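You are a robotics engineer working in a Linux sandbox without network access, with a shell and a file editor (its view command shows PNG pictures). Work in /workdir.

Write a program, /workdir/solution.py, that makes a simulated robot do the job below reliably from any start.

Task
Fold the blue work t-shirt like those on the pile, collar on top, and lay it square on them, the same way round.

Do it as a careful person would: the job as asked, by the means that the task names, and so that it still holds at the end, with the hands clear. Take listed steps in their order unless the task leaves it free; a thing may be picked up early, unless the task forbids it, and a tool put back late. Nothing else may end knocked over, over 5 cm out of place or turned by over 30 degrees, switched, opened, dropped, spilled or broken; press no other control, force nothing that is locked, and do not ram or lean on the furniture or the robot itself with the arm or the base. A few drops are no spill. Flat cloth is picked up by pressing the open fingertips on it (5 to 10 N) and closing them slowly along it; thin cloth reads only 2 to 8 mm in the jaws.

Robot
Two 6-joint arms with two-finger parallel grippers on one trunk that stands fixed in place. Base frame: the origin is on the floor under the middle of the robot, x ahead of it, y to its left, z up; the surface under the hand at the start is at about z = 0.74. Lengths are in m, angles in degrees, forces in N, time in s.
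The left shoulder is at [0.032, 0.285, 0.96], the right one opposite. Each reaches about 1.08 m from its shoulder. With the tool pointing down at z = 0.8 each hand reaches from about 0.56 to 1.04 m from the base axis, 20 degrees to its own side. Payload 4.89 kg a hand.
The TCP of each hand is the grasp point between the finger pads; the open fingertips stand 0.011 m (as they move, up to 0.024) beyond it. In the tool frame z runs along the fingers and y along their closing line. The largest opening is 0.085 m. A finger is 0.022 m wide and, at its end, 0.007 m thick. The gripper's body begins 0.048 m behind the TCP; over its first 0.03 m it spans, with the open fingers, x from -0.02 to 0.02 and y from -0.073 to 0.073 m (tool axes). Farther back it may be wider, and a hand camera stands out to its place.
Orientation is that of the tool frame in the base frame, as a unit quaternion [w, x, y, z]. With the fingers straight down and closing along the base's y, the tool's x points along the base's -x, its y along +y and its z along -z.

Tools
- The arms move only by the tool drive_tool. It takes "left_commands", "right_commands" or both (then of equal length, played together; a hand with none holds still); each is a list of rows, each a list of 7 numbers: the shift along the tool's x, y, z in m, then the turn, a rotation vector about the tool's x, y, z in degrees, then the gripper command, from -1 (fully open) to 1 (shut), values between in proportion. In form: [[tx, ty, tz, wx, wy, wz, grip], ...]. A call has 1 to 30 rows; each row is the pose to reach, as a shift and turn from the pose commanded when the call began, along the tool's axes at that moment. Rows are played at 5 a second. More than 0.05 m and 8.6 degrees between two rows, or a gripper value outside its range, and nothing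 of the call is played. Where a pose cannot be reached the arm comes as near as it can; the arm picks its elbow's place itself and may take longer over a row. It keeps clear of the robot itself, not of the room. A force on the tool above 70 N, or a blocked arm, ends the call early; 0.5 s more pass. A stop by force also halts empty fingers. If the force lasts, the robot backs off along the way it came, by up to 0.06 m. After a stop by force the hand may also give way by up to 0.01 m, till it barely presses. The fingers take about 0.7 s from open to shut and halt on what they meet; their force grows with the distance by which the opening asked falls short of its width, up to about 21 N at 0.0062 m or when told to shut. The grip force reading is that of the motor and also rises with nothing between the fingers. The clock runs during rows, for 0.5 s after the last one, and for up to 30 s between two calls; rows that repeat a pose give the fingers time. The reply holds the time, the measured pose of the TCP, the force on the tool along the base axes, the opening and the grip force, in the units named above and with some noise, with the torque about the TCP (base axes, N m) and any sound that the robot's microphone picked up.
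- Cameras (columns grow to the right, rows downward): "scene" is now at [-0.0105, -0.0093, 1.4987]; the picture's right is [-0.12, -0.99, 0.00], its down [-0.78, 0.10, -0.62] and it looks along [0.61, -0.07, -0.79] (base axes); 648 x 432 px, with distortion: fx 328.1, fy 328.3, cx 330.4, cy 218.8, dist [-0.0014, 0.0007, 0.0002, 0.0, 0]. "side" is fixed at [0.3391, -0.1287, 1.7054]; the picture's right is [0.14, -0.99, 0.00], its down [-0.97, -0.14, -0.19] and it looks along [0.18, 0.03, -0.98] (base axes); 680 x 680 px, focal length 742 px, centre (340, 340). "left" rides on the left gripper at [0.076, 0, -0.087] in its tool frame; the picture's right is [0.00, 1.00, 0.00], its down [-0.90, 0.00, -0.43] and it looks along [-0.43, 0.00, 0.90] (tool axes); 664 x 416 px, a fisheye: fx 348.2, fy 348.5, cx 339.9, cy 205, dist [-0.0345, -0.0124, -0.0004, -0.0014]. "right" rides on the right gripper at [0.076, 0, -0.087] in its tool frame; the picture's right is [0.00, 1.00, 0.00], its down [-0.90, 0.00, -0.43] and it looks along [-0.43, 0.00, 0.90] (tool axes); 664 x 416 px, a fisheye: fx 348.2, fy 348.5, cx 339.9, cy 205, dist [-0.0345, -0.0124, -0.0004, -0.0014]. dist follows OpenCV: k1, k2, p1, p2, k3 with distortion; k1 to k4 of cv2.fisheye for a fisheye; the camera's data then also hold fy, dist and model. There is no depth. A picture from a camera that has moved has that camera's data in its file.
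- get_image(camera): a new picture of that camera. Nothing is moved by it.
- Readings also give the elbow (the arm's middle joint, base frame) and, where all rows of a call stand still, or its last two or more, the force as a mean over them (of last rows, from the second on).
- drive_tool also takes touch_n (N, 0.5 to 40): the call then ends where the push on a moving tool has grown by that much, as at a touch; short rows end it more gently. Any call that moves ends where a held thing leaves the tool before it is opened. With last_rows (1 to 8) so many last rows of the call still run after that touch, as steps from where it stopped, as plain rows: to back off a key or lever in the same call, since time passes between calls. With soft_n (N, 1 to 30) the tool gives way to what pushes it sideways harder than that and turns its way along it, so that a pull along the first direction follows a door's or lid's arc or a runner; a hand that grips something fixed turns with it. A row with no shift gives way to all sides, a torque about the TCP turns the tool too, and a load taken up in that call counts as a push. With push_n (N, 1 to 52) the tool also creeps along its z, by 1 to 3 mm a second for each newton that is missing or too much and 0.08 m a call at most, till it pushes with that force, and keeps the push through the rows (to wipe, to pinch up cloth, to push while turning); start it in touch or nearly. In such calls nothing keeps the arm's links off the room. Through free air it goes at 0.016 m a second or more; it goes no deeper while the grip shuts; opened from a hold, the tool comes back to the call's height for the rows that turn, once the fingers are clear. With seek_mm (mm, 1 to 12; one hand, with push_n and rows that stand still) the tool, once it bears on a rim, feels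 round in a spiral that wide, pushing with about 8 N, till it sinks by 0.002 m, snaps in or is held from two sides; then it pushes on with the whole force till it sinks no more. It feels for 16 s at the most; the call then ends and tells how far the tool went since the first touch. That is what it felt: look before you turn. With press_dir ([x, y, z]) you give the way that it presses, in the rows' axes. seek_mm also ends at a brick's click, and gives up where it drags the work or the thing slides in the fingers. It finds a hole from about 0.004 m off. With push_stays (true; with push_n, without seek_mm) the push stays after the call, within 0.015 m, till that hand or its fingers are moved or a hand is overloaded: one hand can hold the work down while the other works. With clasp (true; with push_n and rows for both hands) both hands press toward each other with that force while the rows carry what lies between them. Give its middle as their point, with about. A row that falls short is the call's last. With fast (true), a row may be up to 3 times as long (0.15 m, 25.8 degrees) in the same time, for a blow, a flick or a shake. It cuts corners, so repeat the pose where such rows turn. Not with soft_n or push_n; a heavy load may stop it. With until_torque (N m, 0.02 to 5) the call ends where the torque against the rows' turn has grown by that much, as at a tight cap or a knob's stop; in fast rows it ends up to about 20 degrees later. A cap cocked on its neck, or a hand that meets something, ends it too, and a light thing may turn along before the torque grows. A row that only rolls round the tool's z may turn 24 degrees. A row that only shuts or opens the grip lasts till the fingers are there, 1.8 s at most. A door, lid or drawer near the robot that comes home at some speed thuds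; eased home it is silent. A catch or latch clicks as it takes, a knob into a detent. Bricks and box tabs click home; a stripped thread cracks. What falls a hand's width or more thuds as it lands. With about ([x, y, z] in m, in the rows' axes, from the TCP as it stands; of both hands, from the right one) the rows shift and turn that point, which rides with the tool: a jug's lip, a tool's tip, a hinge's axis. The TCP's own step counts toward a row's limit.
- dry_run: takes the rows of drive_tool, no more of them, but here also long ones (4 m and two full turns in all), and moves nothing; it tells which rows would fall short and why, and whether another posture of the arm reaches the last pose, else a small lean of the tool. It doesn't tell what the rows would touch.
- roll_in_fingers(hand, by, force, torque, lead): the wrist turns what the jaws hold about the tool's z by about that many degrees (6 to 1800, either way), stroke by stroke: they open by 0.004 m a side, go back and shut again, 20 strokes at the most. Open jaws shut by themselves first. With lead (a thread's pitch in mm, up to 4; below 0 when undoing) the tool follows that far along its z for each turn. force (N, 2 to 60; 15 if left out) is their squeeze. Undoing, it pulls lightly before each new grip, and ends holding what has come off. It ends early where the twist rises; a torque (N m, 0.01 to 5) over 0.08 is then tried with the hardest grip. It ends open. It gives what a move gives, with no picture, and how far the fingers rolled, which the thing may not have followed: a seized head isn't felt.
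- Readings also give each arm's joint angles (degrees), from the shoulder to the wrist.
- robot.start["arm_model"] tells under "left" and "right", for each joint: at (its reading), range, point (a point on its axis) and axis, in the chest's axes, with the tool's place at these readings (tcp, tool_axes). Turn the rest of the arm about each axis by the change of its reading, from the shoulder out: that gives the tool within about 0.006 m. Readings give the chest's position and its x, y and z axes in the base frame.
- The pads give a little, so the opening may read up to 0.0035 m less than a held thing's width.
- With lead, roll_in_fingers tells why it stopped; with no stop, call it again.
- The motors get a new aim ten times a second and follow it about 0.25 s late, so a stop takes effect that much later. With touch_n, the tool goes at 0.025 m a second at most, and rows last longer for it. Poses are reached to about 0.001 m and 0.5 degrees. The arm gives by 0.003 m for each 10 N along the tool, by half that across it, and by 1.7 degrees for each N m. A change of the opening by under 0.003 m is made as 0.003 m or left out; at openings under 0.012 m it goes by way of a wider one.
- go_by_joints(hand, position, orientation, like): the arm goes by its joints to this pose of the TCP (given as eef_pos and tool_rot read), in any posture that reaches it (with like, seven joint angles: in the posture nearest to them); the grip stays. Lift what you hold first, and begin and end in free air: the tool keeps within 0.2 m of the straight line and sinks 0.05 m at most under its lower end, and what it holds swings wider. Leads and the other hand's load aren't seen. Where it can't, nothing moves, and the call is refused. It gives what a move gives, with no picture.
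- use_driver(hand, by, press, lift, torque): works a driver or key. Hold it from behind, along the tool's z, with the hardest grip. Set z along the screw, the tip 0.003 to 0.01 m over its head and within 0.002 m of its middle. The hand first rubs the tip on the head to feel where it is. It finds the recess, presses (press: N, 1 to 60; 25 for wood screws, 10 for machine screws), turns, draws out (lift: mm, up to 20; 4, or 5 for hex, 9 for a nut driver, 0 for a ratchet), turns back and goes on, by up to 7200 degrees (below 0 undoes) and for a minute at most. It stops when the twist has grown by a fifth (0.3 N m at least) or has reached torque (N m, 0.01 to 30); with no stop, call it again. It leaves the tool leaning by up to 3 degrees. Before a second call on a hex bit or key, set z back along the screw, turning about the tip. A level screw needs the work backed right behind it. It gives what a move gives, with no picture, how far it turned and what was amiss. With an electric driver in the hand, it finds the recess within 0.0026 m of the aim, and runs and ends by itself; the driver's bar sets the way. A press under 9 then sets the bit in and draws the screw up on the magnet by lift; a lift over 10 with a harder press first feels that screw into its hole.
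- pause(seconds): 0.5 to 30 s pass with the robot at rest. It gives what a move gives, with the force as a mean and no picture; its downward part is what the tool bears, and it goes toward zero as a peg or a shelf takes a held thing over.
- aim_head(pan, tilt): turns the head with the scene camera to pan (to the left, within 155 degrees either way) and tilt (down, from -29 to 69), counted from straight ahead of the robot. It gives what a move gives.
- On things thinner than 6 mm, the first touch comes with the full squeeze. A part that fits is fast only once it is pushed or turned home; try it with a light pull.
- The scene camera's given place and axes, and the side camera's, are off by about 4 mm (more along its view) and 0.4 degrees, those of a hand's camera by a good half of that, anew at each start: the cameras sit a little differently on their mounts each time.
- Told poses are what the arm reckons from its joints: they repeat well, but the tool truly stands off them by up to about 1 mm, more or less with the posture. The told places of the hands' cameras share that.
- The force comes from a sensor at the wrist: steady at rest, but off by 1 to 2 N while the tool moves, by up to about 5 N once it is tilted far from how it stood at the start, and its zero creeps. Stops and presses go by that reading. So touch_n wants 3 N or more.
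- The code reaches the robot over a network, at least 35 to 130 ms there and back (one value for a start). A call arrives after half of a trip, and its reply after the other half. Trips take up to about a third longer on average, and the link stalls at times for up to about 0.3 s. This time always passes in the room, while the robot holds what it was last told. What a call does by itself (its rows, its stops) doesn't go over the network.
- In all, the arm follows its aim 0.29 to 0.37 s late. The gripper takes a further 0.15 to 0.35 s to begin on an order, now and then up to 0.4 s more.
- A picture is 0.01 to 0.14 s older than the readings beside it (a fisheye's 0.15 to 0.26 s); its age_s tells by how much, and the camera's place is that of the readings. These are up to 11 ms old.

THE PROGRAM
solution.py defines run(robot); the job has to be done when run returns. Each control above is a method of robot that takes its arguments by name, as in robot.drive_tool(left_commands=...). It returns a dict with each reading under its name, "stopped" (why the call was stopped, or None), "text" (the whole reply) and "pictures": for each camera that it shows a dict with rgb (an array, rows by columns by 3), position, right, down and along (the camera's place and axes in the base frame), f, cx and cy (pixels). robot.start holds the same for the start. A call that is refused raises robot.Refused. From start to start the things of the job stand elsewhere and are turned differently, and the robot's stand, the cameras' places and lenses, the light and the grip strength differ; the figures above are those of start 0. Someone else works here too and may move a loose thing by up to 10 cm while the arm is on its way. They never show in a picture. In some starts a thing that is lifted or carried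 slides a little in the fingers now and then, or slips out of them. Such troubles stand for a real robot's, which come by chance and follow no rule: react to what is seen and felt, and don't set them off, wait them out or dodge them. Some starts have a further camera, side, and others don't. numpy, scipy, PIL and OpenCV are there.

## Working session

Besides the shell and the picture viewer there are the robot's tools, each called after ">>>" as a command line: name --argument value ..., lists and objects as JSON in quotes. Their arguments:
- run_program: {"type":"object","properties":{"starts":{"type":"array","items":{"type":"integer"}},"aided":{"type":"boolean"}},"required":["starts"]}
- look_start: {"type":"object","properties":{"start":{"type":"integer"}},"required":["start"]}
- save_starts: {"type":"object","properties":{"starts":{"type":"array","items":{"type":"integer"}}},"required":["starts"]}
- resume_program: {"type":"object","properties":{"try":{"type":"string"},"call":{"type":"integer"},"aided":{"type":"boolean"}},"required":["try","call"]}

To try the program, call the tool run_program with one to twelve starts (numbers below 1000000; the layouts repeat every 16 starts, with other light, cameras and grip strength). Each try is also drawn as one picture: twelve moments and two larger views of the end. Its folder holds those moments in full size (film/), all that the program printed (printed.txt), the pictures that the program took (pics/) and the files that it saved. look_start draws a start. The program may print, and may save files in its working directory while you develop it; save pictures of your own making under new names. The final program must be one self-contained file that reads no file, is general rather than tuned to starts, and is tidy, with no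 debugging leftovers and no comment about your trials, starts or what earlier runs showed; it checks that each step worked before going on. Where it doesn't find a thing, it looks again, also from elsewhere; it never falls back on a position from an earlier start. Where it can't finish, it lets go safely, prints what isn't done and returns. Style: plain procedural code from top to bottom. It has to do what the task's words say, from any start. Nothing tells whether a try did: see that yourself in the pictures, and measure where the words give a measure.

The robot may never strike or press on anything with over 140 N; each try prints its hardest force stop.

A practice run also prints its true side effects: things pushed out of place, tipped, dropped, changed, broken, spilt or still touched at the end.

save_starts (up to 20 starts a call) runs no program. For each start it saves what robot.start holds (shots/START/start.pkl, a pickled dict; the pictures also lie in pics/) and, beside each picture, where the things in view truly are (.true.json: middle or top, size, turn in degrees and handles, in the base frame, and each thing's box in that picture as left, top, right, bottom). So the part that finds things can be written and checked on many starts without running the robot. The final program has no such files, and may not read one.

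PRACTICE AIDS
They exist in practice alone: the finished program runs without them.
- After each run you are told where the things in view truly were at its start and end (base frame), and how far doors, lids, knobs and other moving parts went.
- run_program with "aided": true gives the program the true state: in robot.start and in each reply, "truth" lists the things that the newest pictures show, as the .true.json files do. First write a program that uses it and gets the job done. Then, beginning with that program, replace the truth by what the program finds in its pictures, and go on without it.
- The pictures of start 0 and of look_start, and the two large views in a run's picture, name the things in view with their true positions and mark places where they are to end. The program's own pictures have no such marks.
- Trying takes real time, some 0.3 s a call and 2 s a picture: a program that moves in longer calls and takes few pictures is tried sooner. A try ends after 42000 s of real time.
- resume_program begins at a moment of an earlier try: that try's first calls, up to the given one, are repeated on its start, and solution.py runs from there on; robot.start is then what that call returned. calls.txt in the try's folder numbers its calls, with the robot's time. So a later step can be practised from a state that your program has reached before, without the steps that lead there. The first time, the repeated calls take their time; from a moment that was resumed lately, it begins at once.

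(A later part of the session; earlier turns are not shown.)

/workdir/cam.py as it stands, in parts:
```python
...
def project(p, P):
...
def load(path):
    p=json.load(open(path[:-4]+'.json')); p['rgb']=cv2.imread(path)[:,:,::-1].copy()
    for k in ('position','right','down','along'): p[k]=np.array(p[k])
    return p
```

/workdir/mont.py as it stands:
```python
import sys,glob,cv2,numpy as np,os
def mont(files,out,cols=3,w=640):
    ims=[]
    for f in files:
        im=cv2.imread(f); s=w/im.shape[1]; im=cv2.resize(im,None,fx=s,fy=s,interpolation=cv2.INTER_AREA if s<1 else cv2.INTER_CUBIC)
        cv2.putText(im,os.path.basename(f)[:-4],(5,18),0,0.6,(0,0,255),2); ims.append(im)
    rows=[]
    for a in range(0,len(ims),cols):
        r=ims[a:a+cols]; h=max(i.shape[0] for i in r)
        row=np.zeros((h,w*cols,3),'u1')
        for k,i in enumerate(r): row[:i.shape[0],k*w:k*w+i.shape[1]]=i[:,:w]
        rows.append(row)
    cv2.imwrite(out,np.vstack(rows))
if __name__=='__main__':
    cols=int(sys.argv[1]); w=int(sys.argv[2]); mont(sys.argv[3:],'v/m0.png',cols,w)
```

View /workdir/v/m0.png

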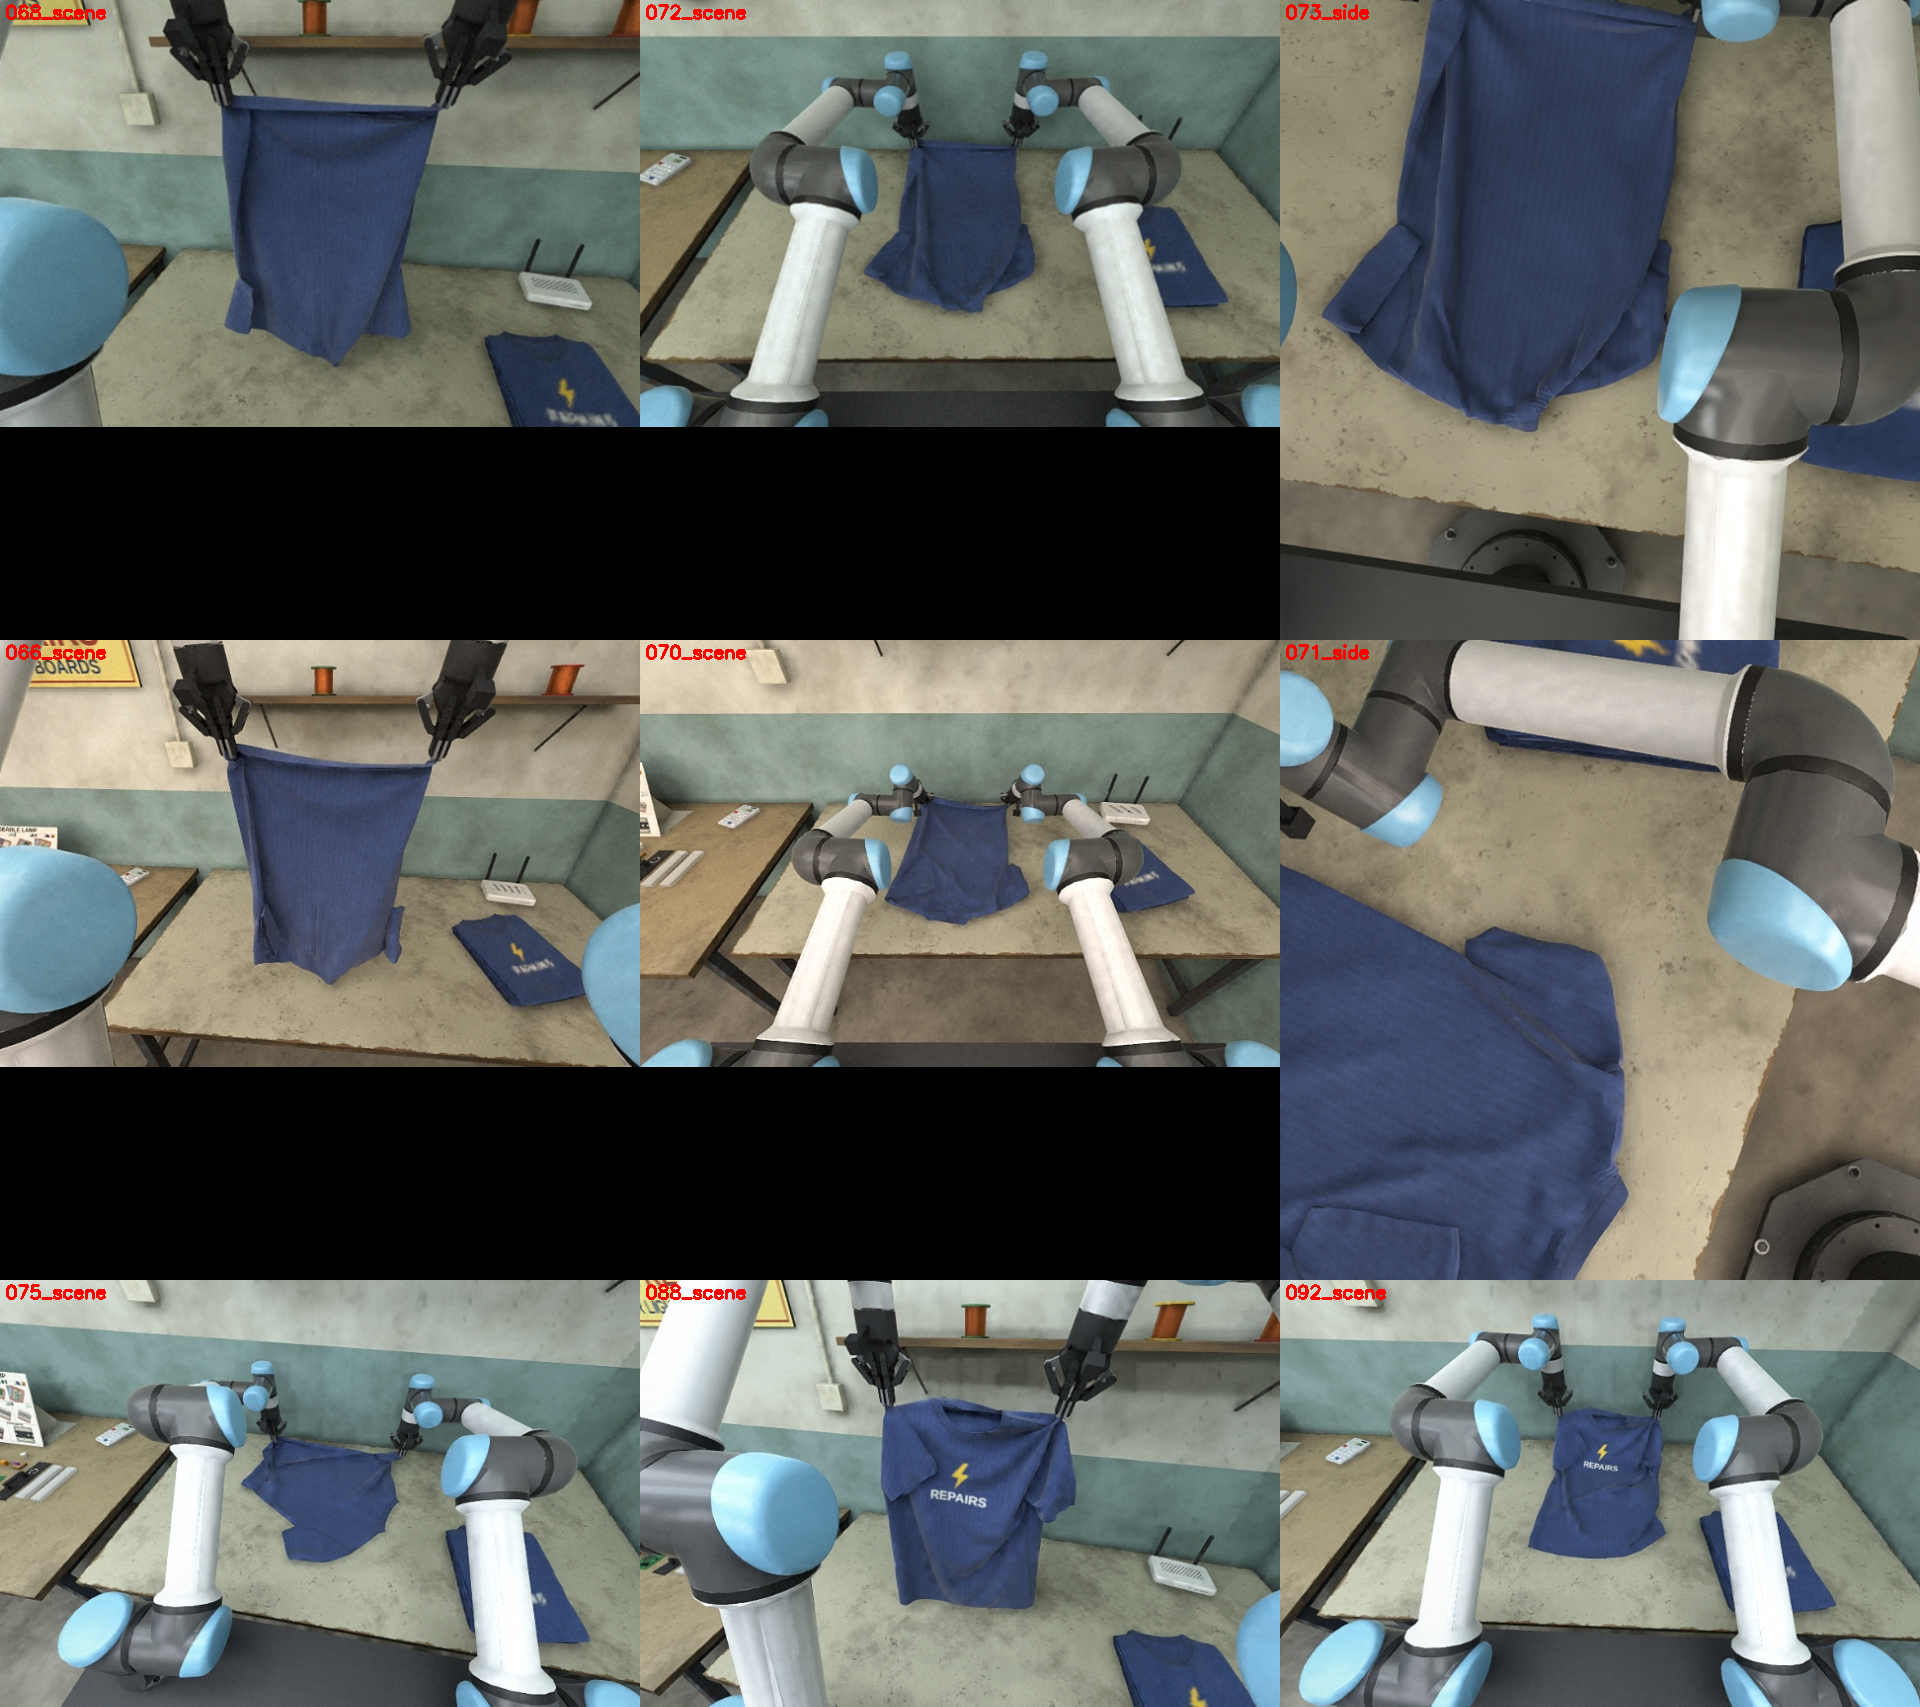

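```bash
cd /workdir && cat > holds.py <<'E'
import glob,re,sys,numpy as np
run=sys.argv[1]
for k in sys.argv[2:]:
    L=open(f'runs/{run}_start{k}/log.txt').read().split('\n'); hands=None; c=None; out=[]
    for i,l in enumerate(L):
        if l.startswith('t='):
            m=re.findall(r'[lr] \[([^\]]*)\]',l); t=l.split()[0]
            if len(m)==2: hands=[np.array(x.split(),float) for x in m]
        if 'truth' in l and '[[' in l:
            m=re.search(r'(\[\[.*\]\]) (\[[^\]]*\])',l)
            if m: c=np.array(eval(m.group(1))+[eval(m.group(2))])
        if l.startswith('hanging'):
            names=['H1','H2','Sa','Sb','N']; d=[np.linalg.norm(c-h,axis=1) for h in hands]; w=l.split()
            out.append(t[2:]+' '+'/'.join(f'{names[x.argmin()]}{x.min()*100:.0f}' if x.min()<0.3 else '-' for x in d)+f' d{w[1]} p{w[2]} s{w[3]}')
    print(k,' | '.join(out))
E
python3 holds.py 011 0 1 2 5 6 8 9 11 13 14 15; grep -B2 -A2 "force on the tool changed" runs/011_start0/log.txt runs/011_start5/log.txt | grep "t=" | cut -d' ' -f1-2,4- | cut -c1-170; sed -n '/^tips/,/^collars/p' runs/011_start0/log.txt | cut -c1-170
```

```text
0 24.7 -/H29 d0.688 p0 s0.0 | 45.1 Sb16/H213 d0.424 p0 s0.657 | 69.2 Sb14/Sa3 d0.544 p3 s0.54 | 94.1 H223/Sa3 d0.556 p0 s0.611 | 118.2 H12/Sb19 d0.552 p204 s0.575
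1 27.2 -/H29 d0.704 p0 s0.0 | 48.1 Sb16/H214 d0.448 p0 s0.677 | 71.6 Sa2/H213 d0.616 p227 s0.576 | 99.2 Sb2/H212 d0.46 p0 s0.665 | 124.3 Sa16/H212 d0.492 p134 s0.56 | 144.8 -/H28 d0.708 p0 s0.0 | 169.6 Sb3/H213 d0.46 p0 s0.691
2 21.0 -/H211 d0.72 p0 s0.0 | 39.6 Sb17/H213 d0.4 p0 s0.665 | 61.7 Sb16/Sa3 d0.528 p0 s0.513 | 85.0 H221/Sa3 d0.564 p0 s0.575 | 106.6 H221/Sa15 d0.524 p0 s0.53 | 129.8 Sb3/Sa15 d0.52 p0 s0.536
5 21.2 -/H29 d0.728 p0 s0.0 | 39.5 Sb17/H212 d0.42 p0 s0.674 | 62.0 Sb15/Sa3 d0.544 p66 s0.539 | 84.7 H124/Sa4 d0.532 p0 s0.594 | 107.9 H219/Sa16 d0.512 p0 s0.527 | 129.3 H12/Sb18 d0.54 p222 s0.55
6 30.2 -/H28 d0.552 p0 s0.0 | 55.2 N11/H213 d0.404 p27 s0.575 | 78.7 N10/- d0.636 p14 s0.0 | 100.1 N12/H116 d0.424 p38 s0.595 | 124.7 H216/H116 d0.628 p3 s0.444 | 152.2 H215/N14 d0.496 p0 s0.615 | 176.8 Sb3/N13 d0.54 p130 s0.483
8 24.8 -/H210 d0.724 p0 s0.0 | 46.5 Sb12/H212 d0.432 p0 s0.673 | 72.3 Sb11/Sa4 d0.524 p0 s0.562 | 98.4 H217/Sa4 d0.572 p0 s0.538 | 124.5 Sb17/N19 d0.716 p288 s0.371 | 150.3 -/Sa18 d0.832 p35 s0.0 | 171.2 H12/Sa19 d0.376 p0 s0.764
9 20.3 -/H216 d0.788 p69 s0.0 | 38.4 Sb5/H217 d0.388 p0 s0.708 | 62.4 Sb4/Sa2 d0.516 p51 s0.444 | 86.8 H223/Sa2 d0.544 p0 s0.627 | 109.8 H220/Sb3 d0.536 p279 s0.644 | 132.1 Sa3/Sb3 d0.508 p0 s0.686
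11 21.6 -/H217 d0.748 p0 s0.0 | 41.2 Sb4/H217 d0.444 p0 s0.704 | 64.6 Sb4/Sa3 d0.548 p39 s0.493 | 89.8 H222/Sa3 d0.5 p0 s0.611 | 113.0 N18/Sa17 d0.608 p234 s0.354 | 137.3 N17/H120 d0.48 p0 s0.63
13 48.8 -/H29 d0.724 p43 s0.0 | 67.7 N3/H211 d0.344 p0 s0.634 | 91.1 N3/Sa3 d0.596 p0 s0.381 | 115.3 H218/Sa3 d0.58 p0 s0.558 | 140.3 H218/N18 d0.524 p0 s0.541
14 25.3 -/H212 d0.728 p0 s0.0 | 46.7 N18/H214 d0.416 p0 s0.678 | 71.6 N16/Sa3 d0.636 p117 s0.503 | 94.8 -/Sa3 d0.736 p7 s0.0 | 117.5 Sb3/Sa3 d0.544 p0 s0.673 | 142.5 Sb3/H120 d0.58 p0 s0.558 | 168.4 Sb18/Sa19 d0.62 p171 s0.381
15 30.9 -/H213 d0.784 p0 s0.0 | 49.9 N14/H215 d0.4 p0 s0.72 | 72.0 N17/- d0.58 p0 s0.0 | 93.5 N16/H14 d0.516 p0 s0.523 | 118.5 Sa3/H14 d0.456 p41 s0.749 | 141.6 Sa3/Sb2 d0.516 p0 s0.667 | 165.6 H121/Sb2 d0.548 p234 s0.591
runs/011_start0/log.txt-t=38.0 n=2 | l [0.598 0.137 0.766] F[0.8, -0.7, 12.7] w=0.0045 | r [ 0.551 -0.242  1.208] F[-0.2, 0.0, -0.7] w=0.0039
runs/011_start0/log.txt-t=41.5 n=13 | l [0.555 0.36  1.415] F[0.3, -0.8, -0.6] w=0.0036 | r [ 0.55  -0.247  1.42 ] F[0.0, 0.6, -0.5] w=0.0039
runs/011_start0/log.txt-t=44.1 n=6 | l [0.552 0.397 1.417] F[0.6, -2.2, -0.4] w=0.0039 | r [ 0.551 -0.284  1.419] F[0.2, 2.3, -0.2] w=0.0039
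runs/011_start0/log.txt-t=45.1 n=1 | l [0.553 0.385 1.416] F[0.5, -1.1, -0.4] w=0.0036 | r [ 0.55  -0.272  1.42 ] F[0.0, 0.9, -0.4] w=0.0039
runs/011_start0/log.txt-t=62.0 n=2 | l [0.804 0.411 0.776] F[-0.2, -0.7, 1.3] w=0.0036 | r [0.41  0.083 0.766] F[0.5, -1.6, 11.9] w=0.0048
runs/011_start0/log.txt-t=65.4 n=13 | l [0.549 0.302 1.42 ] F[0.5, -0.3, -0.7] w=0.0036 | r [ 0.552 -0.187  1.414] F[0.0, 0.2, -0.9] w=0.0045
runs/011_start0/log.txt-t=68.0 n=9 | l [0.549 0.339 1.419] F[0.4, -2.2, -0.6] w=0.0036 | r [ 0.551 -0.224  1.415] F[0.3, 2.6, -0.5] w=0.0036
runs/011_start0/log.txt-t=69.2 n=1 | l [0.549 0.327 1.42 ] F[0.5, -0.3, -0.1] w=0.0036 | r [ 0.551 -0.213  1.415] F[0.6, 0.8, -0.9] w=0.0036
runs/011_start0/log.txt-t=86.5 n=2 | l [0.424 0.01  0.767] F[2.5, 0.9, 15.5] w=0.0069 | r [ 0.926 -0.244  0.777] F[-0.1, 0.6, -0.1] w=0.0036
runs/011_start0/log.txt-t=89.9 n=13 | l [0.552 0.32  1.415] F[0.1, -0.3, -1.1] w=0.0051 | r [ 0.552 -0.21   1.421] F[0.7, 0.7, -0.6] w=0.0036
runs/011_start0/log.txt-t=93.1 n=8 | l [0.551 0.373 1.417] F[0.7, -2.0, -0.4] w=0.0063 | r [ 0.551 -0.262  1.42 ] F[0.2, 2.3, -0.7] w=0.0036
runs/011_start0/log.txt-t=94.1 n=1 | l [0.551 0.361 1.416] F[0.5, -0.8, -0.7] w=0.0057 | r [ 0.552 -0.25   1.42 ] F[0.2, 1.0, -0.5] w=0.0036
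runs/011_start0/log.txt-t=110.4 n=2 | l [0.775 0.403 0.768] F[-0.8, 0.2, 22.1] w=0.0063 | r [ 0.486 -0.041  0.766] F[1.3, 1.4, 10.9] w=0.0048
runs/011_start0/log.txt-t=114.0 n=14 | l [0.55  0.309 1.411] F[0.6, 0.2, -0.8] w=0.0036 | r [ 0.552 -0.19   1.416] F[-0.4, 0.3, -0.5] w=0.0045
runs/011_start0/log.txt-t=117.2 n=9 | l [0.55  0.359 1.414] F[0.5, -2.5, -0.2] w=0.0036 | r [ 0.551 -0.241  1.417] F[0.2, 2.5, -0.8] w=0.0048
runs/011_start0/log.txt-t=118.2 n=1 | l [0.551 0.347 1.414] F[0.5, 0.2, -0.1] w=0.0036 | r [ 0.552 -0.228  1.417] F[0.1, 0.8, -1.1] w=0.0045
runs/011_start5/log.txt-t=33.4 n=2 | l [0.576 0.117 0.767] F[-2.2, -0.7, 12.8] w=0.0048 | r [ 0.55  -0.191  1.248] F[0.6, -0.1, -0.1] w=0.0037
runs/011_start5/log.txt-t=36.6 n=13 | l [0.55  0.434 1.415] F[0.4, -0.8, -0.5] w=0.0044 | r [ 0.55  -0.214  1.42 ] F[-0.1, 0.5, -0.7] w=0.0037
runs/011_start5/log.txt-t=38.7 n=5 | l [0.55  0.458 1.416] F[0.3, -2.4, -0.2] w=0.0044 | r [ 0.55  -0.24   1.419] F[0.2, 2.5, -1.0] w=0.0037
runs/011_start5/log.txt-t=39.5 n=1 | l [0.55  0.446 1.416] F[0.5, -0.5, -0.6] w=0.0044 | r [ 0.55  -0.228  1.42 ] F[0.7, 2.0, -0.1] w=0.0037
runs/011_start5/log.txt-t=55.2 n=2 | l [0.798 0.484 0.776] F[-0.3, -0.5, 1.1] w=0.0044 | r [0.41  0.139 0.766] F[1.7, -0.6, 12.0] w=0.0048
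runs/011_start5/log.txt-t=58.5 n=13 | l [0.549 0.351 1.419] F[0.1, -0.6, 0.1] w=0.0044 | r [ 0.554 -0.135  1.414] F[0.3, 0.0, -0.4] w=0.0048
runs/011_start5/log.txt-t=61.1 n=9 | l [0.55  0.389 1.418] F[0.2, -2.5, -0.3] w=0.0044 | r [ 0.553 -0.172  1.416] F[0.4, 2.5, 0.1] w=0.0039
runs/011_start5/log.txt-t=62.0 n=1 | l [0.549 0.378 1.418] F[0.5, -1.0, -0.5] w=0.0039 | r [ 0.554 -0.161  1.415] F[1.2, 0.3, 0.5] w=0.0039
runs/011_start5/log.txt-t=77.1 n=2 | l [0.403 0.057 0.767] F[0.1, 1.3, 18.8] w=0.0055 | r [ 0.895 -0.193  0.781] F[0.4, 0.6, 0.0] w=0.0039
runs/011_start5/log.txt-t=80.4 n=13 | l [0.554 0.368 1.413] F[-0.1, -0.4, -0.7] w=0.0028 | r [ 0.554 -0.15   1.422] F[0.5, -0.2, -0.7] w=0.0039
runs/011_start5/log.txt-t=83.5 n=9 | l [0.552 0.418 1.415] F[0.2, -2.4, -0.3] w=0.0028 | r [ 0.552 -0.201  1.421] F[0.5, 2.2, 0.1] w=0.0039
runs/011_start5/log.txt-t=84.7 n=1 | l [0.552 0.406 1.416] F[0.0, -1.0, -0.4] w=0.0023 | r [ 0.553 -0.188  1.421] F[0.8, 0.3, 0.2] w=0.0039
runs/011_start5/log.txt-t=101.0 n=2 | l [0.904 0.389 0.768] F[0.1, 0.5, 14.3] w=0.0064 | r [ 0.827 -0.127  0.768] F[-1.5, 1.3, 17.7] w=0.008
runs/011_start5/log.txt-t=104.6 n=14 | l [0.554 0.354 1.414] F[0.4, 0.3, -0.4] w=0.0044 | r [ 0.551 -0.137  1.412] F[0.5, -0.1, -0.5] w=0.0069
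runs/011_start5/log.txt-t=106.8 n=9 | l [0.554 0.384 1.415] F[0.3, -2.1, 0.0] w=0.0048 | r [ 0.552 -0.166  1.413] F[0.5, 1.4, 0.0] w=0.0071
runs/011_start5/log.txt-t=107.9 n=1 | l [0.554 0.372 1.415] F[0.5, -0.5, 0.0] w=0.0048 | r [ 0.551 -0.155  1.413] F[0.1, 0.3, -0.1] w=0.0069
runs/011_start5/log.txt-t=123.2 n=2 | l [0.71  0.377 0.767] F[1.1, 0.2, 12.0] w=0.0053 | r [ 0.539 -0.15   0.766] F[1.1, -0.8, 9.7] w=0.0032
runs/011_start5/log.txt-t=126.3 n=12 | l [0.555 0.371 1.415] F[-0.6, -0.3, -0.4] w=0.0048 | r [ 0.549 -0.151  1.415] F[1.1, 0.5, 0.1] w=0.0028
runs/011_start5/log.txt-t=128.4 n=9 | l [0.554 0.397 1.416] F[0.2, -2.5, -0.5] w=0.0048 | r [ 0.549 -0.176  1.416] F[0.5, 1.9, -0.1] w=0.0028
runs/011_start5/log.txt-t=129.3 n=1 | l [0.554 0.385 1.417] F[-0.4, -0.3, -0.5] w=0.0048 | r [ 0.549 -0.165  1.416] F[1.3, 0.0, -0.7] w=0.0028
tips [(-134, 63), (-75, 28), (-37, 117), (-9, 85), (0, 112), (-39, 17), (-4, 50), (115, 16), (79, 45), (-3, 11), (9, 14), (32, -5)]
t=15.7 n=5 real=2 | l [0.42 0.62 1.05] F[0.5, -0.1, 0.0] w=0.0453 | r [ 0.457 -0.147  0.882] F[0.2, -0.4, 0.4] w=0.0453
   truth right [[0.399, -0.052, 0.742], [0.538, -0.056, 0.741], [0.467, -0.164, 0.743], [0.46, -0.007, 0.741]] [0.68, -0.062, 0.749] 0.13 0.881
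   pic 9 right
target right [0.457, -0.146] [0.991, -0.135] 0.02 -> [0.474, -0.147] [0.987, -0.16]
t=18.3 n=5 real=70 | l [0.42 0.62 1.05] F[0.4, 0.1, 0.4] w=0.0453 | r [ 0.477 -0.144  0.768] F[-1.4, 3.1, 16.3] w=0.0417
t=20.4 n=2 real=86 | l [0.42 0.62 1.05] F[0.6, -0.1, 0.5] w=0.0453 | r [ 0.476 -0.145  0.77 ] F[-0.3, 6.0, 28.7] w=0.0069
t=23.7 n=12 real=126 | l [0.421 0.62  1.05 ] F[0.3, -0.2, 0.1] w=0.0453 | r [ 0.567 -0.036  1.544] F[-0.7, 1.6, -0.8] w=0.0039
t=24.7 n=1 real=33 | l [0.42 0.62 1.05] F[0.3, -0.2, 0.0] w=0.0453 | r [ 0.55  -0.044  1.559] F[-0.6, 1.7, -0.8] w=0.0039
   truth scene [[0.486, -0.008, 1.25], [0.525, -0.029, 1.469], [0.564, -0.111, 0.988], [0.531, -0.02, 0.885]] [0.617, -0.077, 0.909] 0.08 1.565
   pic 10 scene
hanging 0.688 0 0.0
t=29.5 n=11 real=99 | l [0.42 0.62 1.05] F[0.2, 0.5, 0.4] w=0.0453 | r [ 0.551 -0.242  1.208] F[0.1, 0.5, -0.3] w=0.0039
   truth scene [[0.47, -0.225, 0.884], [0.522, -0.251, 1.089], [0.601, -0.126, 0.742], [0.466, 0.084, 0.741]] [0.604, 0.065, 0.746] 0.2 1.199
   pic 11 scene
t=33.9 n=9 real=78 | l [0.624 0.158 0.882] F[0.1, 0.2, 0.1] w=0.0453 | r [ 0.551 -0.242  1.207] F[-0.1, 0.2, -0.4] w=0.0039
   truth left [[0.474, -0.214, 0.883], [0.522, -0.248, 1.089], [0.601, -0.126, 0.742], [0.466, 0.084, 0.741]] [0.604, 0.065, 0.746] 0.2 1.199
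   pic 12 left
target left [0.624, 0.158] [0.0, -1.0] 0.045 -> [0.597, 0.137] [0.028, -1.0]
t=36.1 n=5 real=62 | l [0.598 0.137 0.765] F[0.1, 0.7, 8.5] w=0.0411 | r [ 0.551 -0.242  1.208] F[-0.1, 0.1, -0.5] w=0.0039
t=38.0 n=2 real=65 | l [0.598 0.137 0.766] F[0.8, -0.7, 12.7] w=0.0045 | r [ 0.551 -0.242  1.208] F[-0.2, 0.0, -0.7] w=0.0039
t=41.5 n=13 real=110 | l [0.555 0.36  1.415] F[0.3, -0.8, -0.6] w=0.0036 | r [ 0.55  -0.247  1.42 ] F[0.0, 0.6, -0.5] w=0.0039
   >> stopped in row 3 (right hand): the force on the tool changed by as much as was asked; the commanded pose now lies on the row's line, as far along as the tool got
t=44.1 n=6 real=73 | l [0.552 0.397 1.417] F[0.6, -2.2, -0.4] w=0.0039 | r [ 0.551 -0.284  1.419] F[0.2, 2.3, -0.2] w=0.0039
t=45.1 n=1 real=28 | l [0.553 0.385 1.416] F[0.5, -1.1, -0.4] w=0.0036 | r [ 0.55  -0.272  1.42 ] F[0.0, 0.9, -0.4] w=0.0039
   truth scene [[0.536, -0.112, 1.131], [0.537, -0.293, 1.296], [0.589, 0.073, 0.948], [0.535, 0.337, 1.268]] [0.538, 0.354, 1.191] 0.13 1.411
   pic 13 scene
hanging 0.424 0 0.657
t=50.9 n=17 real=132 | l [0.804 0.411 0.776] F[-0.8, -0.7, 1.1] w=0.0036 | r [ 0.802 -0.244  0.775] F[-0.3, 0.3, 0.6] w=0.0039
   truth scene [[0.555, -0.081, 0.753], [0.745, -0.301, 0.754], [0.398, 0.097, 0.741], [0.698, 0.365, 0.76]] [0.629, 0.389, 0.742] 0.58 0.771
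   pic 14 scene
collars [6.3] offers [('side', ['right', 'left']), ('any', ['right']), ('any', ['left'])] chosen any ['right']
```

```bash
cd /workdir && cat > t10.py <<'E'
import cam,cv2,numpy as np,glob,re
out=[]
for k in (0,9,13,15):
    fs=sorted(glob.glob(f'runs/011_start{k}/pics/*right.png'))
    L=open(f'runs/011_start{k}/log.txt').read()
    c=np.array(eval(re.search(r'(\[\[.*?\]\])',L).group(1)))
    tg=np.array(eval(re.search(r'target right.*-> (\[[^\]]*\])',L).group(1))+[0.745])
    for f in fs[2:4]:
        p=cam.load(f); im=np.clip(p['rgb'][:,:,::-1]*1.5,0,255).astype('u1').copy()
        for n,q in zip(['H1','H2','Sa','Sb','x'],list(c)+[tg]):
            u,v,ok=cam.project(p,q[None]); cv2.circle(im,(int(u[0]),int(v[0])),3,(0,0,255),1); cv2.putText(im,n,(int(u[0])+4,int(v[0])),0,0.4,(0,255,255),1)
        out.append(cv2.resize(im[0:330,140:540],None,fx=1.2,fy=1.2))
cv2.imwrite('v/m0.png',np.vstack([np.hstack(out[0::2]),np.hstack(out[1::2])]))
E
python3 t10.py; cp v/m0.png v/m1.png; python3 mont.py 3 640 $(ls runs/011_start13/pics/*side.png | tail -1) $(ls runs/011_start14/pics/*side.png | tail -1) $(ls runs/011_start15/pics/*side.png | tail -1) $(ls runs/011_start9/pics/*side.png | tail -1) $(ls runs/011_start2/pics/*side.png | tail -1) $(ls runs/011_start6/pics/*side.png | tail -1) 2>&1 | tail -1
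```

```text
(no output)
```

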